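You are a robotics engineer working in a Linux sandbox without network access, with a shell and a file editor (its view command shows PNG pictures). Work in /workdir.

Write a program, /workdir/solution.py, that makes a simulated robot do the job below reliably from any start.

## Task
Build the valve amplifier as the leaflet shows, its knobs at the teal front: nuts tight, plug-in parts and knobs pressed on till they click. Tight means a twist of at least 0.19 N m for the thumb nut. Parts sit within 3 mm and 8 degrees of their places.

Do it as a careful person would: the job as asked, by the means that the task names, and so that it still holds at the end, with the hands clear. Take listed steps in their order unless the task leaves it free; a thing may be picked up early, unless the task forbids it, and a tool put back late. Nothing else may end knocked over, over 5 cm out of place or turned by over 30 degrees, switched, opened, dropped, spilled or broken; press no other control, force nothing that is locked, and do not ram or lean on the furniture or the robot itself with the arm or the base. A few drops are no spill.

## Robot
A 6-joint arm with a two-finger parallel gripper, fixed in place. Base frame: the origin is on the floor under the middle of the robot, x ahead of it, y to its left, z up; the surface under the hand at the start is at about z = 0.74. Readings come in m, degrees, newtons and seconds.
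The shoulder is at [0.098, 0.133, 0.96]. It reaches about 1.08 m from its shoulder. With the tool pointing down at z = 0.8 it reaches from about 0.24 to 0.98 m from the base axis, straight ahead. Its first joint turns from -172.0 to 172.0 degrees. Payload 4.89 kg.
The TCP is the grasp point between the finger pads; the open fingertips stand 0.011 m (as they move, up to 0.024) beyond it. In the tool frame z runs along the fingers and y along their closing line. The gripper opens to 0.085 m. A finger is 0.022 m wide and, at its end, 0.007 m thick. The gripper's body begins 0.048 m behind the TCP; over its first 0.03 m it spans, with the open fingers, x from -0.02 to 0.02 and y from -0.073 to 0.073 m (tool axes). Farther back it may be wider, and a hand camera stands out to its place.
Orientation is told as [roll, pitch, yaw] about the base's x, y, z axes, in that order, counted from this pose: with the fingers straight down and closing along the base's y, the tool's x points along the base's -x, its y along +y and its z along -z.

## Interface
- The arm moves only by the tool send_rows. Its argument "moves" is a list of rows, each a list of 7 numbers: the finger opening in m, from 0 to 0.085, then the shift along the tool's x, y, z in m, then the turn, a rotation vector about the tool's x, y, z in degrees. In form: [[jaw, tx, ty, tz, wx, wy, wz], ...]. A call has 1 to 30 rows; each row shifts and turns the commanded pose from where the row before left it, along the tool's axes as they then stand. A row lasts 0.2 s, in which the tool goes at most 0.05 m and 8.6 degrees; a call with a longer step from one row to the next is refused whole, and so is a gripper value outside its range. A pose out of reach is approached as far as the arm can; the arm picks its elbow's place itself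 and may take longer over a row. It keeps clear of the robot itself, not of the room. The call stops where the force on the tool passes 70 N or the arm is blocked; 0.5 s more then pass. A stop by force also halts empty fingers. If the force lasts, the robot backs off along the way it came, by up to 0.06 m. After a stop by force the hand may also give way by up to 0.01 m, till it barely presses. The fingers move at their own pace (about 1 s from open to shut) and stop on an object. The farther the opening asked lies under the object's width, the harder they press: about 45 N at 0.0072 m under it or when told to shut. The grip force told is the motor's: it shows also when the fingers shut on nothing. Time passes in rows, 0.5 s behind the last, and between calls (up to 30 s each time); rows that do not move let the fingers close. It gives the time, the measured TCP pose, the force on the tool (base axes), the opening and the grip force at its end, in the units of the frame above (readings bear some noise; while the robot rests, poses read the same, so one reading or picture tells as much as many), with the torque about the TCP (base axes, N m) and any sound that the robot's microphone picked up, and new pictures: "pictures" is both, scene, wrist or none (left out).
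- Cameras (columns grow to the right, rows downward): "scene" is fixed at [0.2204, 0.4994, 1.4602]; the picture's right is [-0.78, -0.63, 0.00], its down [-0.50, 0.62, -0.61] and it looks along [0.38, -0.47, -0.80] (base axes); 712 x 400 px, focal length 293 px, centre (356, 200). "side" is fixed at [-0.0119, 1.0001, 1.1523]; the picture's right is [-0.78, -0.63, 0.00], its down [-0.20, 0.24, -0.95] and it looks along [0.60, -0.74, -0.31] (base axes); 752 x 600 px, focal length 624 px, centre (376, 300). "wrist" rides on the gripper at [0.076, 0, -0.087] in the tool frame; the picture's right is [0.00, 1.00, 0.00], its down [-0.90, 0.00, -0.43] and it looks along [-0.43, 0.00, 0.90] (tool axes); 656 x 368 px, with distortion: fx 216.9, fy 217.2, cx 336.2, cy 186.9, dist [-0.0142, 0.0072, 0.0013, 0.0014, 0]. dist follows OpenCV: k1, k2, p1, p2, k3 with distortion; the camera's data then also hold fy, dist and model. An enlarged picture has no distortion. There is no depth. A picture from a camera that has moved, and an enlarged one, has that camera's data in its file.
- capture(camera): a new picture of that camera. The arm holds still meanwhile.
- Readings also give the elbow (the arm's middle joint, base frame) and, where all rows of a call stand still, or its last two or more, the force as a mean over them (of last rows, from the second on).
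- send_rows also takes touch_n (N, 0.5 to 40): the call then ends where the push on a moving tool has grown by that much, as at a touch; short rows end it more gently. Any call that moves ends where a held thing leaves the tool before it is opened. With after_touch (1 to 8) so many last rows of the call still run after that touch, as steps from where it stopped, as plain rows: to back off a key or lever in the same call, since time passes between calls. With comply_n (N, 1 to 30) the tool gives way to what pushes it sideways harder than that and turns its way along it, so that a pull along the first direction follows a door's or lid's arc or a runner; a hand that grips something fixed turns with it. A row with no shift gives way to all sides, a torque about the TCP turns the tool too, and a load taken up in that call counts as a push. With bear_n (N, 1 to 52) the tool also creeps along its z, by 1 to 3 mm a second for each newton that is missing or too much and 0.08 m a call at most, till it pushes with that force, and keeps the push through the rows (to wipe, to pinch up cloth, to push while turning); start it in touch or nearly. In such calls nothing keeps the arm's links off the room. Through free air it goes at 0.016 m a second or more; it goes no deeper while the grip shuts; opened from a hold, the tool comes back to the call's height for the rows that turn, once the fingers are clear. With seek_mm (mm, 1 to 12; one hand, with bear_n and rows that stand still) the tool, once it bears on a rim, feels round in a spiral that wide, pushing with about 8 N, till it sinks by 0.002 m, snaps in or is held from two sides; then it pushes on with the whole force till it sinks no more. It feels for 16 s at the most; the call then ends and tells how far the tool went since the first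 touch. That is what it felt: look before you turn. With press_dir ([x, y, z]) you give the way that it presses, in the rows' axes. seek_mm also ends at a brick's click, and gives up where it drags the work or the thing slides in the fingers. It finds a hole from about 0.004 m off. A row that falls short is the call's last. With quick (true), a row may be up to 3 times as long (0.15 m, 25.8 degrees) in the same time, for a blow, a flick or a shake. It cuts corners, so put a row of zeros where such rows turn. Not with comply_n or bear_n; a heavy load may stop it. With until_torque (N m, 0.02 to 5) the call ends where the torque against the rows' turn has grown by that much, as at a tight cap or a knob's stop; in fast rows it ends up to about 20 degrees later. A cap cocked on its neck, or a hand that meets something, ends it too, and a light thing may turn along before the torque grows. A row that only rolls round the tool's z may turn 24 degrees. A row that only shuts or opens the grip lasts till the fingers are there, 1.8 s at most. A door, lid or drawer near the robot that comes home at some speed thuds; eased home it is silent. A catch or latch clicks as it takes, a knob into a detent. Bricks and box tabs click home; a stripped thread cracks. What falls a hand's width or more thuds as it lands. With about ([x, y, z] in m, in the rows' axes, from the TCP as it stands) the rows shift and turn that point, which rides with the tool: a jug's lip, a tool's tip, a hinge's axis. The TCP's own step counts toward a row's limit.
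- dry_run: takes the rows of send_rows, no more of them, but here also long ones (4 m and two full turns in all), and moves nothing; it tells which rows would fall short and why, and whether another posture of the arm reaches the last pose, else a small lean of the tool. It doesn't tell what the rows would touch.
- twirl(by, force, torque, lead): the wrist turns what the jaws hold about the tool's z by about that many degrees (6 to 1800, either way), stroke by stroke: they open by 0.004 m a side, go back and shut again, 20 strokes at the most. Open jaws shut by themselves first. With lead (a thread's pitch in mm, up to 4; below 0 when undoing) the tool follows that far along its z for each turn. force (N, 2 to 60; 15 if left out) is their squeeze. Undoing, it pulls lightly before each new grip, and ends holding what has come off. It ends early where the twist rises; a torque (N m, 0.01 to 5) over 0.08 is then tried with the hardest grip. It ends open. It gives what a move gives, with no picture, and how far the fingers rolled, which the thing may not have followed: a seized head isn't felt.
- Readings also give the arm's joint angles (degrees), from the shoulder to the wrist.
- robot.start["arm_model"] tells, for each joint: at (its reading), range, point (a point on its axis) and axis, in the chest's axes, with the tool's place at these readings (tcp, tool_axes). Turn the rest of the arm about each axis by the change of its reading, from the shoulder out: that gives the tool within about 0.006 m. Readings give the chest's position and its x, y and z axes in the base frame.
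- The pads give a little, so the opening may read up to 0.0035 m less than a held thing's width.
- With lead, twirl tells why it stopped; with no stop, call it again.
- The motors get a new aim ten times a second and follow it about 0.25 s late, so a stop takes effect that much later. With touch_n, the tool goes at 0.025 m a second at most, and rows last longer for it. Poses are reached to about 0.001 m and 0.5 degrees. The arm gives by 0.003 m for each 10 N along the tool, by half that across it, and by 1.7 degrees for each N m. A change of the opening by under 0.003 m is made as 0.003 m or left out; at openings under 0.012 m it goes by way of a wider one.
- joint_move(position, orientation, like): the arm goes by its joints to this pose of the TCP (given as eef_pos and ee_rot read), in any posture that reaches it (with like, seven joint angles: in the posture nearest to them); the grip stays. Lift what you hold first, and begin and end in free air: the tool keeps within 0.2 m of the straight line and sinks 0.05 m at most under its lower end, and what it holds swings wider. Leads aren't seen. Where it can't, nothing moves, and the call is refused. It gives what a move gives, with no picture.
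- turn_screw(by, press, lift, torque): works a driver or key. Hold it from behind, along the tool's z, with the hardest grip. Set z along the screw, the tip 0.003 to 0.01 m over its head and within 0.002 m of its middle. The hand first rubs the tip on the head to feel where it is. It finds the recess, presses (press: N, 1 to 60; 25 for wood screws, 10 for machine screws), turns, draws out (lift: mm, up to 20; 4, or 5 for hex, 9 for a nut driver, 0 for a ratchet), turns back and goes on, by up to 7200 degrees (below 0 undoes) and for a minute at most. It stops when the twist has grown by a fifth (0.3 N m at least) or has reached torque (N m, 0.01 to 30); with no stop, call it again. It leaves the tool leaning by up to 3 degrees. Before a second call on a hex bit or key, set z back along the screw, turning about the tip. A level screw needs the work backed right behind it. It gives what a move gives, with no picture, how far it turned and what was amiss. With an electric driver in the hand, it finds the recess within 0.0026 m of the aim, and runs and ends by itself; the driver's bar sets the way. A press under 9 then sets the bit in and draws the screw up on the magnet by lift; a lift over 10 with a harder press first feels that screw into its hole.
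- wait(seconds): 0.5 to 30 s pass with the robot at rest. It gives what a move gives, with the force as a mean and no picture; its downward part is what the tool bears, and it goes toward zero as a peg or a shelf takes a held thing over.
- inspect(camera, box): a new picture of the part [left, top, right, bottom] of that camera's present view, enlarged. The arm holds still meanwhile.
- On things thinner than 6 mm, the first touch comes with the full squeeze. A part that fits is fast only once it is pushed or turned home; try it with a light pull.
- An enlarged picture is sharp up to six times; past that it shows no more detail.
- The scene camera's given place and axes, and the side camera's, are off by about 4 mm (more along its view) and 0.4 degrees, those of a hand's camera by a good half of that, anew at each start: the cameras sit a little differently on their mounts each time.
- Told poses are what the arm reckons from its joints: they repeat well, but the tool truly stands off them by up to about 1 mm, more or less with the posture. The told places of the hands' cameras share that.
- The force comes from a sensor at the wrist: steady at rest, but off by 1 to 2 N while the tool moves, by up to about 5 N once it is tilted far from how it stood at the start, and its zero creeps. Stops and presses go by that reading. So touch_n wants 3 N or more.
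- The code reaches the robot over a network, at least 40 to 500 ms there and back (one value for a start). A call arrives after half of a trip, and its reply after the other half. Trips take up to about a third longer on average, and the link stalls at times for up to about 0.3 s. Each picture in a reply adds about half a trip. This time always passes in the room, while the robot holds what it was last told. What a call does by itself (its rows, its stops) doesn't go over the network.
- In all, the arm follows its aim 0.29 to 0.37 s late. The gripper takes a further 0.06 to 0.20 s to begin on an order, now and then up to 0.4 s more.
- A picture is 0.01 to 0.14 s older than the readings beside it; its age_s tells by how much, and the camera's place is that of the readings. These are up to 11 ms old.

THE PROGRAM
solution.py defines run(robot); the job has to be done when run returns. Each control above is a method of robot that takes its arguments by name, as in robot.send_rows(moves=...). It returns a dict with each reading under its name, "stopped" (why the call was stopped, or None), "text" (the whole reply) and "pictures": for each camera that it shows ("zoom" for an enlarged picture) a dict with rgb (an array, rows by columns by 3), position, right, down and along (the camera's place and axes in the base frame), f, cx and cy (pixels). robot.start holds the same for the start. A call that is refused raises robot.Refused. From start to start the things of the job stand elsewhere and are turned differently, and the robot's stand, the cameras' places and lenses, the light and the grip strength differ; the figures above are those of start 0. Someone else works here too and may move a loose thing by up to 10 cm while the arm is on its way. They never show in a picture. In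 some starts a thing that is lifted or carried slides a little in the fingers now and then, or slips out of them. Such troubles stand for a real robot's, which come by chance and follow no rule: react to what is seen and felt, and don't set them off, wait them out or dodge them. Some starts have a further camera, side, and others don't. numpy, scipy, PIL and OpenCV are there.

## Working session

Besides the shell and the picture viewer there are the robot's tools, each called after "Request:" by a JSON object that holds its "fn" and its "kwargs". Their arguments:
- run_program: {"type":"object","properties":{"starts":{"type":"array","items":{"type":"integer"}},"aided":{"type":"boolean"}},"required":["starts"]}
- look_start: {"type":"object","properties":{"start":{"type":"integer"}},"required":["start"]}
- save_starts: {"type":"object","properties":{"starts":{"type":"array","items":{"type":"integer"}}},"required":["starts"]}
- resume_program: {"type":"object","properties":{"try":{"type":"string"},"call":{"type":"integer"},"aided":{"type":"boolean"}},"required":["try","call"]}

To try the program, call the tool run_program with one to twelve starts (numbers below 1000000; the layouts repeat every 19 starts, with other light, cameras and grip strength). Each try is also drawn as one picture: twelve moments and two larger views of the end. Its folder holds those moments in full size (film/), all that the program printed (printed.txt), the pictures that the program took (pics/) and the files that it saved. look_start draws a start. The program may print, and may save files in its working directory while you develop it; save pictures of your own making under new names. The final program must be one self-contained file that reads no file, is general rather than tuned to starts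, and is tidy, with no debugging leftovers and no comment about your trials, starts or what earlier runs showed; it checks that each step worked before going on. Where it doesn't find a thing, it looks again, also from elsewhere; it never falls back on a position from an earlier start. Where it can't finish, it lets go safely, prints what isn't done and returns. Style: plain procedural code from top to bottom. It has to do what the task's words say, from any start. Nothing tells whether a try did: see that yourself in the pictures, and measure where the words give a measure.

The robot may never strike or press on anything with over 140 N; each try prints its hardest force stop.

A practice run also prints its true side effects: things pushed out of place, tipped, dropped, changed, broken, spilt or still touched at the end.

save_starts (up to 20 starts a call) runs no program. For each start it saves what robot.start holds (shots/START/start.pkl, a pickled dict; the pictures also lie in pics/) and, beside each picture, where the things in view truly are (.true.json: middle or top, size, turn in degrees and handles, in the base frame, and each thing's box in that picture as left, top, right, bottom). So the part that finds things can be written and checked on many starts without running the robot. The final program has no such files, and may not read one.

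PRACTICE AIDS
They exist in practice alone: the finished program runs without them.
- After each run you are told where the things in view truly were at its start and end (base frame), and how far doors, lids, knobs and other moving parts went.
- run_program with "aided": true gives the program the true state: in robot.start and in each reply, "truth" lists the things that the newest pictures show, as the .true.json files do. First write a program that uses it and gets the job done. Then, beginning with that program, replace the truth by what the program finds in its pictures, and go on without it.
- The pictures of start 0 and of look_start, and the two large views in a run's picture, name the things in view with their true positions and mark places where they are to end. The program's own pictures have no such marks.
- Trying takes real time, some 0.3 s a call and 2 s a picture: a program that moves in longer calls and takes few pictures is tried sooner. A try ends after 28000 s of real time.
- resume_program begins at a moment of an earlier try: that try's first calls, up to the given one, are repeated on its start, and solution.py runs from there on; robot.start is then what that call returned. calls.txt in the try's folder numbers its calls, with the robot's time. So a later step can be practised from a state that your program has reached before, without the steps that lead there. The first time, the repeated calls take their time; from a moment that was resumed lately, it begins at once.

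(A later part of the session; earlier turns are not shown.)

```bash
cd /workdir; cat dev/p1_motion.py dev/p2_shapes.py dev/p3_fit.py
```

```text
import functools
import itertools

import cv2
import numpy as np
from scipy import ndimage
from scipy.spatial.transform import Rotation

MM = 0.001
UP = np.array([0.0, 0.0, 1.0])
DOWN = np.diag([-1.0, 1.0, -1.0, 1.0])
OPEN = 0.085

S = {}


class Trouble(Exception):
    """A step did not go as expected and has to start anew."""


# ---------------------------------------------------------------- poses

def pose(position=(0, 0, 0), turn=(0, 0, 0)):
    """A 4x4 pose from a position and a rotation vector in degrees."""
    T = np.eye(4)
    T[:3, :3] = cv2.Rodrigues(np.radians(np.array(turn, float)))[0]
    T[:3, 3] = position
    return T


def turn_of(T):
    return Rotation.from_matrix(T[:3, :3]).as_rotvec(degrees=True)


def inv(T):
    return np.linalg.inv(T)


def apply(T, points):
    return np.asarray(points, float) @ T[:3, :3].T + T[:3, 3]


def at(T, position):
    T = T.copy()
    T[:3, 3] = position
    return T


def raised(T, height):
    return at(T, T[:3, 3] + height * UP)


def yawed(position, yaw):
    return pose(position, (0, 0, yaw))


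def heading(vector):
    return np.degrees(np.arctan2(vector[1], vector[0]))


def wrap(angle):
    return (angle + 180) % 360 - 180


def unit(vector):
    return vector / np.linalg.norm(vector, axis=-1, keepdims=True)


def hand_pose(position, yaw, lean=0.0):
    """Fingers down, the camera looking towards yaw; a lean swings the fingertips that way."""
    return yawed(position, yaw) @ pose(turn=(0, -lean, 0)) @ DOWN


# ---------------------------------------------------------------- the arm

def learn_arm(start):
    model = start['arm_model']
    point = np.array(model['point']) + start['chest position']
    side = np.array(model['axis'][1])
    flat = lambda v: np.linalg.norm(v - (v @ side) * side)
    S['shoulder'] = point[0]
    S['upper'], S['fore'] = flat(point[3] - point[1]), flat(point[4] - point[3])
    S['wrist'] = abs((point[6] - point[5]) @ model['axis'][5])
    S['offset'] = (point[6] - point[0]) @ side
    S['tool_length'] = (np.array(model['tcp']) - model['point'][5]) @ model['axis'][6]
    S['limits'] = np.array(model['range'])[[0, 1, 3, 4, 5, 6]]
    tool = np.eye(4)
    tool[:3, :3] = Rotation.from_matrix(np.array(start['chest axes']).T @ np.array(model['tool_axes']).T).as_matrix()
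    tool[:3, 3] = start['eef_pos']
    S['mount'] = inv(tool) @ told_camera(start['pictures']['wrist'])
    S['aim'], S['lens'] = tool, start['pictures']['wrist']


def solve_arm(T):
    """Joint angles for a tool pose and the points that the forearm and wrist pass through, or None."""
    z = T[:3, 2]
    centre = T[:3, 3] - S['tool_length'] * z - S['shoulder']
    radius = np.hypot(*centre[:2])
    if radius < S['offset'] + 0.1:
        return None
    q1 = np.arctan2(centre[1], centre[0]) - np.arcsin(S['offset'] / radius)
    out, side = np.array([np.cos(q1), np.sin(q1), 0]), np.array([-np.sin(q1), np.cos(q1), 0])
    link = unit(np.cross(z, side))
    wrist = centre - S['wrist'] * link
    a, b, u, v = S['upper'], S['fore'], wrist @ out, wrist[2]
    bend = (u * u + v * v - a * a - b * b) / (2 * a * b)
    if not -0.85 < bend < 0.975:
        return None
    q3 = np.arccos(bend)
    q2 = np.arctan2(u, v) - np.arctan2(b * np.sin(q3), a + b * bend)
    q = np.degrees([q1, q2, q3, q2 + q3 + np.arctan2(link[2], link @ out), np.arccos(side @ z),
                    np.arctan2(link @ T[:3, 1], -link @ T[:3, 0])])
    if np.any(q < S['limits'][:, 0] + 4) or np.any(q > S['limits'][:, 1] - 4) or abs(q[4] - 90) > 62:
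        return None
    elbow, end = a * (np.sin(q2) * out + np.cos(q2) * UP), u * out + v * UP
    chain = np.array([end + k * (elbow - end) for k in (0.45, 0.3, 0.15, 0)] + [(end + wrist) / 2, wrist, centre, centre + 0.07 * z])
    near_stand = (np.hypot(chain[:, 0], chain[:, 1]) < 0.29) & (chain[:, 2] < -0.03)
    near_mast = not -104 < q[0] < np.interp(q[1], (-20, -10, 0), (28, 80, 110))
    return None if near_stand.any() or near_mast else (q, chain + S['shoulder'])


def note(reply):
    """Keep the newest readings."""
    if 'eef_pos' in reply:
        S['reply'] = reply
        S['tool'] = np.eye(4)
        S['tool'][:3, :3] = Rotation.from_euler('xyz', reply['ee_rot'], degrees=True).as_matrix() @ DOWN[:3, :3]
        S['tool'][:3, 3] = reply['eef_pos']
        S['clicked'] = S.get('clicked') or any(word in str(reply.get('heard')) for word in ('snap', 'click'))
    return reply


def send(poses, jaw=None, **options):
    """Drive through the poses, one row for each, and keep track of the commanded pose."""
    S['jaw'] = S['jaw'] if jaw is None else float(np.clip(jaw, 0, OPEN))
    way = [S['aim']] + poses
    steps = [inv(A) @ B for A, B in zip(way, poses)]
    rows = [[S['jaw'], *np.round(step[:3, 3], 6).tolist(), *np.round(turn_of(step), 4).tolist()] for step in steps]
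    for first in range(0, len(rows), 30):
        reply = note(S['robot'].send_rows(moves=rows[first:first + 30], **options))
        if reply['stopped'] or 'out of reach' in reply['text']:
            break
    aim = way[-1]
    if reply['stopped'] or 'bear_n' in options:
        along = unit(way[-1][:3, 3] - way[0][:3, 3] + 1e-9 * aim[:3, 2])
        aim = at(aim, aim[:3, 3] + along * (along @ (S['tool'] - aim)[:3, 3]))
    miss = inv(aim) @ S['tool']
    if 'seek_mm' in options or np.linalg.norm(miss[:3, 3]) > 1.3 * MM or np.linalg.norm(turn_of(miss)) > 0.8:
        S['aim'] = S['tool']
    else:
        S['aim'] = aim @ pose(0.25 * miss[:3, 3], 0.25 * turn_of(miss))
    return reply


def between(A, B, step=0.04, turn=7.5):
    """Poses on the straight way from A to B."""
    rotation = turn_of(inv(A) @ B)
    shift = B[:3, 3] - A[:3, 3]
    n = int(max(1, np.ceil(np.linalg.norm(shift) / step), np.ceil(np.linalg.norm(rotation) / turn)))
    return [at(A @ pose(turn=rotation * k / n), A[:3, 3] + shift * k / n) for k in range(1, n + 1)]


def sweep(A, B, step=0.045):
    """Poses on an arc about the robot from A to B, turning the way that the wrist allows, or None."""
    ends = solve_arm(A), solve_arm(B)
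    if ends[1] is None:
        return None
    a, b = A[:3, 3] - S['shoulder'], B[:3, 3] - S['shoulder']
    swing = wrap(heading(b) - heading(a))
    change = B[:3, :3] @ A[:3, :3].T
    spin = np.degrees(np.arctan2(change[1, 0] - change[0, 1], change[0, 0] + change[1, 1]))
    if ends[0] is not None:
        spin += 360 * np.round(((ends[1][0] - ends[0][0]) @ [1, 0, 0, 0, 0, -1] - spin) / 360)
    rest = turn_of(inv(A) @ yawed((0, 0, 0), -spin) @ B)
    ra, rb = np.hypot(*a[:2]), np.hypot(*b[:2])
    length = np.linalg.norm([max(ra, rb) * np.radians(swing), rb - ra, b[2] - a[2]])
    n = int(max(1, np.ceil(length / step), np.ceil((abs(spin) + np.linalg.norm(rest)) / 8.3)))
    poses = []
    for t in np.arange(1, n + 1) / n:
        angle, radius = np.radians(heading(a) + t * swing), ra + t * (rb - ra)
        place = S['shoulder'] + [radius * np.cos(angle), radius * np.sin(angle), a[2] + t * (b[2] - a[2])]
        poses.append(at(yawed((0, 0, 0), t * spin) @ A @ pose(turn=t * rest), place))
    return poses


# ---------------------------------------------------------------- cameras

def told_camera(picture):
    T = np.eye(4)
    T[:3, :3] = Rotation.from_matrix(np.array([picture['right'], picture['down'], picture['along']]).T).as_matrix()
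    T[:3, 3] = picture['position']
    return T


# ---------------------------------------------------------------- shapes
# A shape is an array of upright prisms: form, x, y, bottom, top, half width, half depth.
# A prism without height is an outline drawn on a face. A bulb is a glass tube with a dome, and hides nothing.

BOX, ROD, BULB = range(3)


def box(x, y, bottom, top, width, depth):
    return [BOX, x * MM, y * MM, bottom * MM, top * MM, width * MM / 2, depth * MM / 2]


def rod(x, y, bottom, top, diameter, form=ROD):
    return [form] + box(x, y, bottom, top, diameter, diameter)[1:]


def edges(shape, spacing, eye=None):
    """Points on the edges of a shape and their directions; a rod's sides are its contours from the eye."""
    points, ways = [], []
    for form, x, y, bottom, top, a, b in shape:
        if form != BOX:
            n = max(12, int(2 * np.pi * a / spacing))
            angle = np.arange(n) * 2 * np.pi / n
            rim, way = a * np.c_[np.cos(angle), np.sin(angle)], np.c_[-np.sin(angle), np.cos(angle)]
            if eye is None:
                posts = rim[::max(1, n // 8)]
            else:
                angle = np.arctan2(eye[1] - y, eye[0] - x) + np.arccos(min(1, a / np.hypot(eye[0] - x, eye[1] - y))) * np.array([-1, 1])
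                posts = a * np.c_[np.cos(angle), np.sin(angle)]
        else:
            posts = np.array([[-a, -b], [a, -b], [a, b], [-a, b]])
            sides = np.roll(posts, -1, 0) - posts
            counts = np.maximum(2, (np.abs(sides).max(1) / spacing).astype(int))
            rim = np.vstack([p + np.outer((np.arange(n) + 0.5) / n, s) for p, s, n in zip(posts, sides, counts)])
            way = np.repeat(unit(sides), counts, 0)
        if form == BULB and eye is not None:
            sight = unit(eye - (x, y, top))
            across = unit(np.cross(sight, UP) + 1e-9)
            plane = np.array([across, np.cross(sight, across)])
            dome = rim @ plane + sight * a * a / np.linalg.norm(eye - (x, y, top))
            points.append(dome[dome[:, 2] > 0] + (x, y, top))
            ways.append((way @ plane)[dome[:, 2] > 0])
        for z in {bottom} if form == BULB else {bottom, top}:
            points.append(np.c_[rim + (x, y), np.full(len(rim), z)])
            ways.append(np.c_[way, np.zeros(len(rim))])
        levels = np.linspace(bottom, top, int((top - bottom) / spacing) + 2)
        levels = levels if eye is None else levels[1:-1]
        points.append(np.c_[np.tile(posts + (x, y), (len(levels), 1)), np.repeat(levels, len(posts))])
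        ways.append(np.tile(UP, (len(levels) * len(posts), 1)))
    return np.vstack(points), np.vstack(ways)


def distance(shape, points):
    """How far each point is outside the shape."""
    is_round, x, y, bottom, top, a, b = shape.T[:, :, None]
    u, v = np.abs(points[:, 0] - x), np.abs(points[:, 1] - y)
    u, v = np.where(is_round, np.hypot(u, v), u) - a, np.where(is_round, -1, v - b)
    w = np.maximum(bottom - points[:, 2], points[:, 2] - top)
    outside = np.sqrt(np.maximum(u, 0) ** 2 + np.maximum(v, 0) ** 2 + np.maximum(w, 0) ** 2)
    return (outside + np.minimum(np.maximum(np.maximum(u, v), w), 0)).min(0)


def hidden(shape, points, eye, margin=-0.2 * MM):
    """Which points the shape, grown by the margin, hides from the eye."""
    is_round, x, y, bottom, top, a, b = shape[(shape[:, 4] - shape[:, 3] > -2 * margin) & (shape[:, 0] != BULB)].T[:, :, None]
    ray = eye - points + 1e-9
    u, v = points[:, 0] - x, points[:, 1] - y
    enter, leave = 0.0, 1.0
    for low, high, k in ((-a - u, a - u, 0), (-b - v, b - v, 1), (bottom - points[:, 2], top - points[:, 2], 2)):
        one, other = (low - margin) / ray[:, k], (high + margin) / ray[:, k]
        enter, leave = np.maximum(enter, np.minimum(one, other)), np.minimum(leave, np.maximum(one, other))
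    t = np.clip(-(u * ray[:, 0] + v * ray[:, 1]) / (ray[:, 0] ** 2 + ray[:, 1] ** 2), enter, leave)
    through = np.hypot(u + t * ray[:, 0], v + t * ray[:, 1]) < a + margin
    return ((enter < leave) & (through | (is_round == 0))).any(0)


def fingertip(opening):
    """How far the fingertips stand beyond the grasp point."""
    return np.sqrt(0.0575 ** 2 - (opening / 2 - 0.0055) ** 2) - 0.033


def hand_shape(opening):
    """The gripper in the tool frame, pads first."""
    tip, gap = fingertip(opening) / MM, opening / MM / 2
    fingers = [box(0, side * (gap + thick / 2), tip - start, tip - end, wide, thick)
               for wide, thick, start, end in ((22, 7, 38, 0), (15, 14, 38, 6), (22, 21, 38, 26), (28, 34, 58, 38))
               for side in (-1, 1)]
    return np.array(fingers + [box(0, 0, -60, -47, 36, 2 * min(gap + 46, 76)), box(0, 0, -95, -60, 40, 2 * min(gap + 56, 74)),
                               rod(0, 0, -175, -100, 84), box(-43, 0, -119, -81, 25, 35), box(81, 0, -115, -81, 35, 32),
                               box(50, 0, -126, -100, 30, 14)])


# ---------------------------------------------------------------- fitting shapes to pictures

def camera_of(view):
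    return view['told'] @ S['twist'] if view['on_hand'] else view['told']


def project(view, points):
    """Pixels and depths of points in the base frame."""
    local = apply(inv(camera_of(view)), points)
    depth = np.maximum(local[..., 2:], 1e-3)
    return local[..., :2] / depth * view['f'] + view['centre'], depth[..., 0]


def locate(view, pixels, height):
    """The points at this height that the pixels show."""
    camera = camera_of(view)
    flat = (np.asarray(pixels, float) - view['centre']) / view['f']
    ray = np.concatenate([flat, np.ones_like(flat[..., :1])], -1) @ camera[:3, :3].T
    return camera[:3, 3] + ray * (height - camera[2, 3]) / np.minimum(ray[..., 2:], -1e-3)


def sample(image, pixels):
    pixels = np.asarray(pixels, np.float32)
    grid = pixels if pixels.ndim == 3 else pixels[None]
    return cv2.remap(image, grid, None, cv2.INTER_LINEAR, borderMode=cv2.BORDER_REPLICATE).reshape(pixels.shape[:-1] + image.shape[2:])


def in_sight(view, points, others=(), border=3):
    """Which points are inside the picture and hidden neither by the hand nor by the other things."""
    pixels, depth = project(view, points)
    seen = (depth > 0.02) & np.all((pixels > border) & (pixels < np.array(view['rgb'].shape[1::-1]) - 1 - border), 1)
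    eye = camera_of(view)[:3, 3]
    for shape, T in [(hand_shape(view['opening'])[:10], view['tool']), *others]:
        seen[seen] = ~hidden(shape, apply(inv(T), points[seen]), apply(inv(T), eye), 0.6 * MM)
    return seen


def visible_edges(shape, T, view, others=(), pixels_apart=5):
    eye = apply(inv(T), camera_of(view)[:3, 3])
    points, ways = edges(shape, pixels_apart * np.linalg.norm(eye) / view['f'], eye)
    keep = ~hidden(shape, points, eye) & in_sight(view, apply(T, points), others)
    return points[keep], ways[keep]


def normals(view, points, ways):
    """The directions in the picture that cross edges at these points."""
    return unit(project(view, points + 1e-4 * ways)[0] - project(view, points)[0] + 1e-9)[:, ::-1] * (1, -1)


def find_edges(view, points, ways, reach):
    """For each edge point the nearest clear edge of the picture: its normal, offset and strength."""
    pixels, normal = project(view, points)[0], normals(view, points, ways)
    along = normal[:, ::-1] * (-1, 1)
    steps = np.arange(-np.ceil(2 * reach) - 2, np.ceil(2 * reach) + 2.1, 0.5)
    line = pixels[:, None] + steps[:, None] * normal[:, None]
    profile = sum(sample(view['smooth'], line + k * along[:, None]) for k in (-2, 0, 2)) / 3
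    slope = np.linalg.norm(profile[:, 2:] - profile[:, :-2], axis=2)
    before, here, after = slope[:, :-2], slope[:, 1:-1], slope[:, 2:]
    strength = np.where((here >= before) & (here > after), here ** 2 / (here ** 2 + (2.5 * view['grain']) ** 2), 0)
    offset = steps[2:-2] + 0.25 * (before - after) / np.minimum(before - 2 * here + after, -1e-6)
    best = (np.arange(len(points)), (strength * here ** 0.25 * np.exp(-0.5 * (steps[2:-2] / reach) ** 2)).argmax(1))
    return normal, np.where(strength[best] > 0, offset[best], 99), strength[best]


def slide_onto_edges(shape, T, views, reach, others):
    """From a grid of level shifts and turns, the pose in which a shape's edges best meet those of the pictures."""
    steps = np.linspace(-reach, reach, 2 * int(reach / (0.5 * MM)) + 1)
    shifts = np.array(list(itertools.product(steps, steps, [0])))
    middle = pose(apply(T, outline(shape.tobytes())[1]))
    turned = [middle @ yawed((0, 0, 0), yaw) @ inv(middle) @ T for yaw in np.linspace(-9, 9, 7)]
    merit = np.tile(-0.03 * np.linalg.norm(shifts, axis=1) / reach, (len(turned), 1))
    for view in views:
        points, ways = visible_edges(shape, T, view, others)
        points, ways = points[::len(points) // 150 + 1], ways[::len(points) // 150 + 1]
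        for row, U in zip(merit, turned if len(points) else []):
            pixels, depth = project(view, apply(U, points) + shifts[:, None])
            across = normals(view, apply(U, points), ways @ U[:3, :3].T) * max(1, 0.35 * MM * view['f'] / depth.mean())
            contrast = ((sample(view['smooth'], pixels + across) - sample(view['smooth'], pixels - across)) ** 2).sum(2)
            row += (contrast / (contrast + (8 * view['grain']) ** 2)).mean(1)
    turn, shift = np.unravel_index(merit.argmax(), merit.shape)
    return pose(shifts[shift]) @ turned[turn]


def fit(shape, T, views, slack, reach=3 * MM, others=(), pivot=None, calibrate=False):
    """Move a shape till its edges lie on those of the pictures. Gives the pose and the share of edges found.

    slack tells how far it may go along (mm) and about (degrees) the axes of the pivot, which else is level and
    lies in its middle. With calibrate, the hand camera's place on its mount is corrected too.
    """
    pivot = inv(T) @ (pose(apply(T, outline(shape.tobytes())[1])) if pivot is None else pivot)
    prior = np.diag((np.r_[slack, np.zeros(6)] + 1e-4) ** -2.0)
    if calibrate:
        prior[6:, 6:] = S['certainty']
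    scale = np.tile(np.repeat([MM, np.pi / 180], 3), 2)
    moved, score = np.zeros(12), 0.0
    for shrink in (1, 1, 0.7, 0.5, 0.35, 0.25, 0.15, 0.1, 0, 0, 0):
        if shrink in (1, 0.25):
            seen = [visible_edges(shape, T, view, others) for view in views]
        lhs, rhs, found = prior.copy(), -prior @ moved, []
        for view, (points, ways) in zip(views, seen):
            if len(points) < 8:
                continue
            local_from_shape = inv(camera_of(view)) @ T
            local = apply(local_from_shape, points)
            width = max(1.0, shrink * reach * view['f'] / np.median(local[:, 2]))
            normal, offset, strength = find_edges(view, apply(T, points), ways @ T[:3, :3].T, width)
            push = np.c_[normal, -(normal * local[:, :2]).sum(1) / local[:, 2]] * view['f'] / local[:, 2:]
            own = push @ (local_from_shape @ pivot)[:3, :3]
            jacobian = np.c_[own, np.cross(apply(inv(pivot), points), own), -push, -np.cross(local, push)] * scale
            weight = strength * np.maximum(0, 1 - (offset / (2 * width)) ** 2) ** 2 / (4 * width ** 2)
            lhs += jacobian.T @ (jacobian * weight[:, None])
            rhs += jacobian.T @ (weight * offset)
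            found.append(strength * (np.abs(offset) < 1.3))
        if not found:
            return T, 0.0
        step = np.linalg.solve(lhs, rhs)
        moved += step
        T = T @ pivot @ pose(step[:3] * MM, step[3:6]) @ inv(pivot)
        if calibrate:
            S['twist'] = S['twist'] @ pose(step[6:9] * MM, step[9:])
        score = np.concatenate(found).mean()
    if calibrate:
        S['certainty'] = np.linalg.inv(np.linalg.inv(lhs)[6:, 6:])
    return T, score


def make_view(picture, on_hand):
    """A picture without distortion, with what fitting needs."""
    rgb = picture['rgb']
    if 'dist' in picture:
        lens = lambda fy: np.array([[picture['f'], 0, picture['cx']], [0, fy, picture['cy']], [0, 0, 1]])
        rgb = cv2.undistort(rgb, lens(picture['fy']), np.array(picture['dist']), None, lens(picture['f']))
    smooth = cv2.GaussianBlur(np.sqrt(rgb.astype(np.float32) + 10), (0, 0), 0.8)
    told = told_camera(picture)
    return {'rgb': rgb, 'smooth': smooth, 'grain': np.median(np.linalg.norm(np.diff(smooth, axis=1), axis=2)) + 0.02,
            'f': picture['f'], 'centre': np.array([picture['cx'], picture['cy']]), 'told': told, 'on_hand': on_hand,
            'tool': told @ inv(S['mount']) if on_hand else S['tool'], 'opening': S['reply']['width']}
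```

```bash
cd /workdir; cat dev/p4_parts.py dev/p5_plan.py
```

```text
# ---------------------------------------------------------------- the kit (mm; the front is towards -y)

STUDS = [(-81, -48), (81, -48), (-81, 48), (81, 48)]
SHAFTS = [(-36, -39), (0, -39), (36, -39)]
SOCKETS = [(-25, -1), (25, -1)]
CANS = [(-50, 33), (50, 33)]
FRAMES = {'transformer': (0, 37, 42, 30), 'relay': (-65, -9, 20, 27), 'regulator': (65, -9, 16, 30)}

SHAPE = {kind: np.array(prisms) for kind, prisms in {
    'chassis': [box(0, 0, 0, 16.2, 188.3, 122.5), box(0, -63.2, 1.5, 10.5, 190, 3.2)]
               + [rod(x, y, *size) for x, y in STUDS for size in ((16.2, 22.5, 10), (22.5, 69.7, 5.7), (71, 71, 4))],
    'board': [box(0, 0, -1.7, -0.3, 179.6, 115.6)]
             + [rod(x, y, 0, 0, 8.2) for x, y in STUDS]
             + [rod(x, y, *size) for x, y in CANS for size in ((0, 5, 27.6), (5, 5, 22.8))]
             + [box(x, y, low, 5, w + rim, d + rim) for x, y, w, d in FRAMES.values() for low, rim in ((0, 5.6), (5, 0.8))]
             + [rod(x, y, *size) for x, y in SOCKETS for size in ((0, 21, 26.8), (21, 21, 23))]
             + [box(x, y, 0, 9.5, 16, 16) for x, y in SHAFTS]
             + [rod(x, y, *size) for x, y in SHAFTS for size in ((9.5, 48.3, 6), (49.5, 49.5, 4.2))],
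    'plate': [box(0, 0, -3, -0.25, 189.65, 123.8), box(0, 31.6, 0, 18, 55, 15.4), box(0, -59, 0, 0, 186, 3.2)]
             + [rod(x, y, 0, 0, size) for places, size in ((STUDS, 7.4), (SHAFTS, 9), (SOCKETS, 26)) for x, y in places],
    'capacitor': [rod(0, 0, 0, 28.1, 21.7), rod(0, 0, 18.5, 21.5, 21.95)],
    'transformer': [box(0, 0, 0.8, 27.7, 41.1, 29.1), box(0, -0.2, 28.5, 28.5, 34, 22)],
    'regulator': [box(0, 0, 0.2, 8.9, 15.6, 29.6), box(0, 0, 9, 29, 4, 28.4)]
                 + [box(0, y, 9, 29, 15.8, 1.4) for y in np.linspace(-14.2, 14.2, 8)],
    'relay': [box(0, 0, 0.3, 25.7, 19.4, 26.6)],
    'sleeve': [rod(0, 0, 0.4, 34, 15), rod(0, 0, 34, 34, 6.8)],
    'nut': [rod(0, 0, 4.2, 13.6, 24.4), rod(0, 0, 13.6, 13.6, 6.8), rod(0, 0, 0, 0, 14)],
    'knob': [rod(0, 0, 1.2, 15.4, 21), rod(0, 0, 16.6, 16.6, 18.6), rod(0, 0, 0.3, 0.3, 8.6)],
    'valve': [rod(0, 0, 8, 53, 21.9, BULB), rod(0, 0, 17.7, 18.3, 19), rod(0, 0, 46.3, 46.9, 19), rod(0, 0, 55.5, 55.5, 15.5),
              rod(0, 0, 64, 68.2, 3.1)],
    'holder': [box(0, 0, 0.6, 21.5, 89.6, 35.6), rod(-27, 0, 21.5, 21.5, 23.3), rod(27, 0, 21.5, 21.5, 23.3)]
              + [rod(x, 0, 22, 59, 22) for x in (-27, 27)],
    'leaflet': [box(0, 153.5, -2, 0, 429, 307)],
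    'hem': [box(0, 0, 0, 12, 424, 10)],
    'rest': [box(-50, 0, 0, 15, 14, 92), box(50, 0, 0, 15, 14, 92), box(0, 0, 0, 15, 90, 18)],
}.items()}
SOLID = {kind: shape[shape[:, 4] > shape[:, 3]] for kind, shape in SHAPE.items()}
SOLID.update({kind: np.array([prism]) for kind, prism in {
    'capacitor': rod(0, 0, 0, 28.5, 22), 'transformer': box(0, 0, 0, 28, 42, 30), 'regulator': box(0, 0, 0, 29, 16, 30),
    'relay': box(0, 0, 0, 26, 20, 27), 'sleeve': rod(0, 0, 0, 34, 15), 'nut': rod(0, 0, 0, 13.6, 24.4),
    'knob': rod(0, 0, 0, 16.5, 21), 'valve': rod(0, 0, 0, 68, 22), 'holder': box(0, 0, 0, 21.5, 90, 36)}.items()})

COUNT = {'chassis': 1, 'board': 1, 'plate': 1, 'holder': 1, 'capacitor': 2, 'transformer': 1, 'regulator': 1, 'relay': 1,
         'sleeve': 4, 'nut': 4, 'knob': 3, 'valve': 2}
BIG = ('chassis', 'board', 'plate')
UPRIGHT, ON_SIDE, ON_END, UPSIDE_DOWN = (0, 0, 0), (0, 90, 0), (90, 0, 0), (180, 0, 0)
# The ways in which a part may rest, the likeliest first.
ATTITUDES = {kind: [UPRIGHT] for kind in COUNT} | {
    'capacitor': [ON_SIDE, UPRIGHT], 'transformer': [UPRIGHT, ON_SIDE], 'regulator': [ON_SIDE, UPRIGHT],
    'relay': [ON_SIDE, UPRIGHT], 'sleeve': [UPRIGHT, ON_SIDE], 'nut': [UPRIGHT, UPSIDE_DOWN, ON_SIDE],
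    'knob': [UPRIGHT, UPSIDE_DOWN, ON_SIDE], 'valve': [ON_SIDE, UPRIGHT]}
BLOCKS = ('transformer', 'regulator', 'relay')
ROUND = ('capacitor', 'sleeve', 'nut', 'knob', 'valve')

# Where a part is held: x, y and height of the fingertips, and its widths along x and y there.
GRIP = {
    'board': [(x, y, tip, 26.8, 26.8) for x, y in SOCKETS for tip in (7, 12)] + [(*SHAFTS[k], 27, 6, 6) for k in (0, 2)],
    'plate': [(0, 32, 3, 56, 16)],
    'capacitor': [(0, 0, 12, 22, 22)], 'transformer': [(0, 0, 11, 42, 30)], 'regulator': [(0, 0, 15, 16, 28.5)],
    'relay': [(0, 0, 13, 20, 27)], 'sleeve': [(0, 0, 17, 15, 15)], 'nut': [(0, 0, 3.5, 24.4, 24.4)],
    'knob': [(0, 0, 4, 21, 21)], 'valve': [(0, 0, 40, 22, 22)],
}

# The leaflet's steps: each part and its seat on the chassis.
STEPS = ([('board', 0, 0, 25)] + [('capacitor', x, y, 25) for x, y in CANS]
         + [(kind, *FRAMES[kind][:2], 25) for kind in BLOCKS]
         + [('sleeve', x, y, 25) for x, y in STUDS] + [('plate', 0, 0, 62)] + [('nut', x, y, 61) for x, y in STUDS]
         + [('valve', x, y, 25) for x, y in SOCKETS] + [('knob', x, y, 63) for x, y in SHAFTS])
CLICKING = ('capacitor', 'transformer', 'regulator', 'relay', 'valve', 'knob')
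# How high above its seat a part is brought, and below what height it has surely entered.
FITS = {'board': (62, 2.5), 'capacitor': (40, 4.3), 'transformer': (40, 4), 'regulator': (40, 4), 'relay': (40, 4),
        'sleeve': (60, 3), 'plate': (30, 2.5), 'nut': (25, 11), 'valve': (52, 8), 'knob': (30, 7)}
NUT_TORQUE = 0.26


# ---------------------------------------------------------------- keeping clear

@functools.lru_cache(500)
def outline(key):
    """Points on the edges of a shape, the middle of these and their greatest distance from it."""
    points = edges(np.frombuffer(key).reshape(-1, 7), 4 * MM)[0]
    middle = (points.min(0) + points.max(0)) / 2
    return points, middle, np.linalg.norm(points - middle, axis=1).max()


def gap(shape, T, others):
    """The least distance from a shape to the others, up to 30 mm."""
    points, middle, radius = outline(shape.tobytes())
    least, back = 30 * MM, inv(T)
    for other, U in others:
        theirs, centre, size = outline(other.tobytes())
        relative = back @ U
        if distance(shape, apply(relative, [centre]))[0] < size + least:
            mine = apply(inv(relative), points)
            mine = mine[np.linalg.norm(mine - centre, axis=1) < size + least]
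            least = min(least, distance(shape, apply(relative, theirs)).min(), distance(other, mine).min(initial=1))
    return least


def lowest(shape, T):
    """How high the lowest point of a shape is above the table."""
    return apply(T, outline(shape.tobytes())[0])[:, 2].min() - S['table']


def standing(*left_out):
    """All that stands on the table."""
    return [(SOLID[t['kind']], t['T']) for t in S['things'] if all(t is not o for o in left_out)] + S['clutter'] + S['rests']


def arm_room(T, others):
    """The room round the forearm and wrist; below zero where the pose can't be taken."""
    arm = solve_arm(T)
    if arm is None:
        return -1.0
    return min([(arm[1][:, 2] - S['table']).min()] + [distance(shape, apply(inv(U), arm[1])).min() for shape, U in others]) - 0.085


def room(T, opening, others):
    """The room round the hand and arm in a pose."""
    links = arm_room(T, others)
    if links < 0:
        return links
    hand = hand_shape(round(opening, 4))
    return min(links, lowest(hand[2:], T) - 2 * MM, gap(hand[:6], T, others), gap(hand[6:], T, others) - 4 * MM)


def moving_bodies():
    """The hand and what it holds, in the tool frame."""
    if S['held'] is None:
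        return [(hand_shape(OPEN), np.eye(4))]
    return [(hand_shape(round(S['width'], 3)), np.eye(4)), (SOLID[S['held']['kind']], S['grip'])]


def route(A, B):
    """Poses that rise from A, swing over everything and come down to B, or None."""
    bodies, others = moving_bodies(), standing(S['held'])
    near = np.linalg.norm((A - B)[:2, 3]) < 0.02 and np.linalg.norm(turn_of(inv(A) @ B)) < 10
    for height in (0.0, 0.05, 0.07, 0.1, 0.14, 0.2, 0.3)[0 if near else 1 if S['held'] else 3:]:
        ends = [raised(T, max(0, height - min(lowest(shape, T @ G) for shape, G in bodies))) for T in (A, B)]
        way = sweep(*ends)
        if way is None or any(arm_room(P, others) < -0.01 for P in way):
            continue
        checked = [P for one, other in zip([ends[0]] + way, way) for P in between(one, other, 0.02, 10)]
        if all(min(gap(shape, P @ G, others), lowest(shape, P @ G)) > (0.003 if near else 0.015) for P in checked for shape, G in bodies):
            return between(A, ends[0]) + way + between(ends[1], B)
    return None


def move(poses, jaw=None, **options):
    """Drive through the poses; it is trouble if the part in the hand is lost or something is in the way."""
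    reply = send(poses, None if S['held'] else jaw, **options)
    if S['held'] and (reply['width'] < max(S['width'] - 5 * MM, S['width'] / 3) or 'left the tool' in str(reply['stopped'])):
        thing, S['held'] = S['held'], None
        thing['T'] = S['tool'] @ S['grip']
        send([S['aim']], S['width'] + 8 * MM)
        forget(thing)
        raise Trouble(f"the {thing['kind']} slipped out of the fingers")
    if reply['stopped'] and not options:
        raise Trouble('the move was stopped: ' + reply['stopped'])
    return reply


def arrived(T):
    return np.linalg.norm((S['tool'] - T)[:3, 3]) < 4 * MM


def detour(A, B):
    """A route by way of a pose nearer to the robot, or None."""
    for radius, height in ((0.55, 0.25), (0.65, 0.3)):
        outward = heading(A[:3, 3] + B[:3, 3] - 2 * S['shoulder'])
        via = hand_pose(apply(yawed((*S['shoulder'][:2], S['table']), outward), (radius, 0, height)), outward)
        if (first := route(A, via)) and (second := route(via, B)):
            return first + second
    return None


def travel(goal, jaw=None):
    """Go to a pose over the top of things."""
    way = route(S['aim'], goal) or detour(S['aim'], goal)
    if way is None:
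        raise Trouble('there is no free way')
    move(way, jaw)
    if not arrived(goal):
        raise Trouble('the arm fell short of its aim')


def forget(thing):
    """The thing is no longer where it was thought to be."""
    S['things'] = [other for other in S['things'] if other is not thing]
    S['lost'][thing['kind']] = middle_of(thing['kind'], thing['T'])
    S['refuted'].append(thing)


# ---------------------------------------------------------------- looking

# Turns and leans of the hand that show a thing from three sides.
AROUND = ((-70, 0), (0, 30), (70, 0))


def shoot(frame):
    """An enlarged picture of this part of the wrist camera's view."""
    picture = S['robot'].inspect(camera='wrist', box=[int(v) for v in frame])['pictures']['zoom']
    S['looks'] += 1
    change = inv(S['tool'] @ S['mount']) @ told_camera(picture)
    S['mount'] = S['mount'] @ pose(change[:3, 3] / S['looks'], turn_of(change) / S['looks'])
    return make_view(picture, True) | {'frame': frame, 'stock': [dict(thing) for thing in S['things']]}


def look(point, size):
    """An enlarged wrist picture of what lies within size of a point."""
    lens = S['lens']
    local = apply(inv(S['tool'] @ S['mount'] @ S['twist']), point)
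    middle = local[:2] / local[2] * lens['f'] + (lens['cx'], lens['cy'])
    whole = np.array(lens['rgb'].shape[1::-1])
    half = np.minimum(max(45, size * lens['f'] / local[2]), whole / 2)
    middle = np.clip(middle, half, whole - half)
    return shoot(np.r_[middle - half, middle + half])


def look_at(thing, margin=15 * MM):
    points, middle, radius = outline(SOLID[thing['kind']].tobytes())
    return look(apply(thing['T'], middle), radius + margin)


def viewpoint(point, yaw, lean, height, slant=20):
    """The hand's pose that puts the camera this high above a point, which then lies slant degrees off the tool's z."""
    T = hand_pose((0, 0, 0), yaw, lean)
    ray = T[:3, :3] @ (-np.sin(np.radians(slant)), 0, np.cos(np.radians(slant)))
    return at(T, point + ray * height / ray[2] - (T @ S['mount'])[:3, 3])


def go_to_see(point, poses, others):
    """Go to the first of the poses that can be taken and from which the point is in sight."""
    for T in poses:
        eye = (T @ S['mount'])[:3, 3]
        blocked = any(hidden(shape, apply(inv(U), point[None]), apply(inv(U), eye))[0] for shape, U in others)
        if not blocked and room(T, OPEN, standing()) > 8 * MM and (way := route(S['aim'], T)):
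            move(way, OPEN)
            if arrived(T):
                return True
    return False


def views_of(thing, turns, height, margin=15 * MM):
    """Pictures of a thing with the hand turned in these ways, as far as the arm can get there."""
    point, views = middle_of(thing['kind'], thing['T']), []
    outward = heading(point - S['shoulder'])
    for turn, lean in turns:
        poses = [viewpoint(point, outward + turn, lean, height), viewpoint(point, outward + turn / 2, 15, height + 0.04),
                 viewpoint(point, outward + turn / 6, 30, height), viewpoint(point, outward + turn / 10, 45, height)]
        if thing['seat'] is None and go_to_see(point, poses, standing(thing)) or go_to_see(point, poses, []):
            views.append(look_at(thing, margin))
    if not views:
        if thing['seat'] is None:
            forget(thing)
        raise Trouble(f"no view of the {thing['kind']} is within reach")
    return views


# ---------------------------------------------------------------- choosing grasps

def spare():
    """How much wider than a part the fingers open, and the room that they must keep from other things."""
    return (4 * MM, 0.3 * MM) if S['cramped'] else (10 * MM, 1.5 * MM)


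def upright(T):
    return squared_up(T) == UPRIGHT


def squared_up(T):
    """The turn that lays a part on the face on which it lies most nearly."""
    axis = np.abs(T[2, :3]).argmax()
    return {0: (0, -90 * np.sign(T[2, 0]), 0), 1: (90 * np.sign(T[2, 1]), 0, 0), 2: UPRIGHT if T[2, 2] > 0 else UPSIDE_DOWN}[axis]


def grasps(kind, T, leans):
    """Ways to hold a part as it lies: the hand's pose in the part's frame and the width."""
    for x, y, tip, *widths in GRIP[kind]:
        top = SOLID[kind][:, 4].max()
        if upright(T):
            angles = range(0, 360, 15 if kind in ROUND else 10 if kind == 'board' else 90)
            ways = [(yawed((0, 0, 0), a)[:3, 0], widths[a // 90 % 2]) for a in angles]
            up, point = UP, np.array([x, y, tip + 7]) * MM
        else:
            up, point = np.round(pose(turn=squared_up(T))[2, :3]), np.array([0, 0, top / 2])
            sizes = (*np.multiply(widths, MM), top)
            ways = [(sign * np.eye(3)[k], sizes[k] / MM) for k in range(3) for sign in (-1, 1) if up[k] == 0]
        shifts = [(x * MM, 0, -z * MM) for x in (0, -5, 5, -10, 10) for z in (0, 4)] if S['cramped'] else [(0, 0, 0)]
        for (closing, width), lean, shift in itertools.product(ways, leans, shifts):
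            G = np.eye(4)
            G[:3, :3] = np.array([np.cross(up, closing), closing, -up]).T
            G = at(G, point) @ pose(shift, (0, lean, 0)) @ pose((0, 0, 7 * MM - fingertip(width * MM)))
            yield G, width * MM


def clear_of_floor(kind, G, width, T, goal):
    """Shift a grasp so that the pads stay above what the part rests on. At the goal, a nut may fall the last bit."""
    for attitude, margin in ((T, 2.2 * MM), (goal, -1.5 * MM if kind == 'nut' and not upright(goal) else 2.2 * MM)):
        up = np.round(pose(turn=squared_up(attitude))[2, :3])
        pads = apply(G, outline(hand_shape(round(width, 4))[:2].tobytes())[0])
        floor = (outline(SOLID[kind].tobytes())[0] @ up).min() if kind not in BIG else 0
        G = at(G, G[:3, 3] + up * max(0, floor + margin - (pads @ up).min()))
    return G


def bite(kind, G, width):
    """How far the pads reach past a part's axis."""
    if kind in BIG:
        return 11 * MM
    bottom, top = SHAPE[kind][0, 3:5] if kind in ROUND else SOLID[kind][0, 3:5] + (5 * MM, -5 * MM)
    x, _, z = apply(inv(G), np.linspace(bottom + MM, top - MM, 20)[:, None] * UP).T
    return np.minimum(11 * MM - np.abs(x), fingertip(width) - z).max()


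def drawn_back(T, G, distance):
    """The hand's pose before a grasp: as nearly above the part at T as the plane of the pads allows."""
    hand, up = T @ G, T[:3, 2] if upright(T) else UP
    return at(hand, hand[:3, 3] + distance * unit(up - (up @ hand[:3, 1]) * hand[:3, 1]))


def roomy_grasps(thing, T, goal, leans):
    """The grasps with room for the hand, for a part that lies at T and is to end the same way up as the goal."""
    kind, others, (wider, least) = thing['kind'], standing(thing), spare()
    for G, width in grasps(kind, T, leans):
        G = clear_of_floor(kind, G, width, T, goal)
        level = abs((goal @ G)[2, 1]) < 0.2 and (goal @ G)[2, 2] < -0.5
        if level and bite(kind, G, width) > 1.2 * MM and solve_arm(raised(T @ G, 0.1)) and solve_arm(drawn_back(T, G, 0.06)):
            own = gap(hand_shape(round(width + wider, 4)), T @ G, [(SOLID[kind], T)]) if kind in BIG else 1
            if own > least and (free := min(room(T @ G, width + wider, others), 2 * own)) > least:
                yield G, width, free


def turning(T):
    """How far the wrist is turned from its middle in a pose, from 0 to 1."""
    return abs(wrap(heading(T[:3, 1]) - 90 - heading(T[:3, 3] - S['shoulder']))) / 180


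def plan(thing, goals, leans):
    """The best grasp that takes a part to one of the goals, which come with a cost each: grasp, width and goal."""
    T, others, options = thing['T'], standing(thing), []
    for G, width, free in roomy_grasps(thing, T, goals[0][0], leans) if goals else []:
        effort = 12 * MM / free + 4 * MM / bite(thing['kind'], G, width) + 20 * width + 200 * (T @ G)[2, 3]
        effort += S['doubt'] * S['dice'].random() + 0.2 * turning(T @ G)
        options += [(cost + effort + 8 * (2 + (T @ G)[2, 2] + (goal @ G)[2, 2]) + 0.2 * turning(goal @ G), G, width, goal)
                    for goal, cost in goals]
    best, rooms = (np.inf,), {}
    for cost, G, width, goal in sorted(options, key=lambda option: option[0]):
        if cost + 0.4 > best[0]:
            break
        key = np.round(goal @ G + 1e-6, 3).tobytes(), width
        if key not in rooms:
            rooms[key] = room(goal @ G, width + 4 * MM, others) if solve_arm(raised(goal @ G, 0.09)) else -1
        if rooms[key] > 1.5 * MM and cost + 12 * MM / rooms[key] < best[0]:
            best = cost + 12 * MM / rooms[key], G, width, goal
    return best[1:] or None


def free_poses(thing, turn, near, step=20):
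    """Poses on the bare table, well within reach, in which a thing can rest turned so; each with a cost."""
    kind, others = thing['kind'], standing(thing)
    corner, bare = S['bare']
    need = 0.07 if kind in BIG else 0.04
    spots = np.argwhere(bare[::8, ::8] > need) * 8 * CELL + corner
    spots = np.c_[spots, np.full(len(spots), S['table'])]
    clear = np.min([distance(shape, apply(inv(U), spots + 0.01 * UP)) for shape, U in others], 0)
    radius = np.linalg.norm((spots - S['shoulder'])[:, :2], axis=1)
    costs = 4 * np.linalg.norm(spots - near, axis=1) + 0.04 / np.clip(clear - need + 0.02, 0.01, 0.08) + 3 * np.abs(radius - 0.6)
    rest, rim = resting(kind, turn), outline(SOLID[kind][:1].tobytes())[0]
    goals, taken = [], []
    for k in np.argsort(costs):
        if clear[k] > need and 0.36 < radius[k] < 0.86 and all(np.linalg.norm(spots[k] - spot) > 0.06 for spot in taken):
            poses = [yawed(spots[k], yaw) @ rest for yaw in range(0, 360, step)]
            if kind in BIG:
                on_table = lambda T: ndimage.map_coordinates(bare, ((apply(T, rim)[:, :2] - corner) / CELL).T, order=0).min() > 0
                poses = [T for T in poses if on_table(T) and gap(SOLID[kind], T, others) > 8 * MM]
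            cost = costs[k] + S['doubt'] * S['dice'].random()
            goals += [(T, cost) for T in poses]
            taken += [spots[k]] if poses else []
        if len(taken) == 12:
            break
    return goals


def next_move(thing, seat):
    """Grasp, width, goal and whether that is the seat; if not, it is a pose on the table that brings the part nearer to it."""
    kind, T = thing['kind'], thing['T']
    slight, tipping = (-15, 15, -23, 23, -30, 30), (-55, -45, -35, 35, 45, 55)
    any_lean = (0, *slight, -37, 37, -45, 45)
    on_table = lambda turn, step=20: free_poses(thing, turn, (T[:3, 3] + seat[:3, 3]) / 2, step)
    if upright(T):
        turns = range(0, 360, 15) if kind in ROUND else (0, 180) if kind == 'regulator' else (0,)
        seats = [(seat @ yawed((0, 0, 0), turn), 0) for turn in turns]
        seats = seats if kind in BIG or T[2, 2] > 0.985 else []
        direct = plan(thing, seats, (0, *slight) if kind in BIG else (0,))
        aside = None if direct else plan(thing, on_table(UPRIGHT), any_lean)
        direct = direct or (None if aside else plan(thing, seats, any_lean))
    elif squared_up(T) == UPSIDE_DOWN:
        direct, aside = None, (plan(thing, on_table(ON_SIDE), tipping) or plan(thing, on_table(ON_END), tipping)
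                               or plan(thing, on_table(UPSIDE_DOWN), any_lean))
    else:
        direct, aside = None, plan(thing, on_table(UPRIGHT), tipping)
        if not aside:
            inward = [(goal, cost) for goal, cost in on_table(squared_up(T), 30) if goal[:3, 2] @ unit(S['shoulder'] - goal[:3, 3]) > 0]
            aside = plan(thing, [(goal, cost) for goal, cost in inward if any(
                free > 6 * MM for _, _, free in roomy_grasps(thing, goal, seat, (-45, 45)))], any_lean)
    return (*direct, True) if direct else (*aside, False) if aside else None
```

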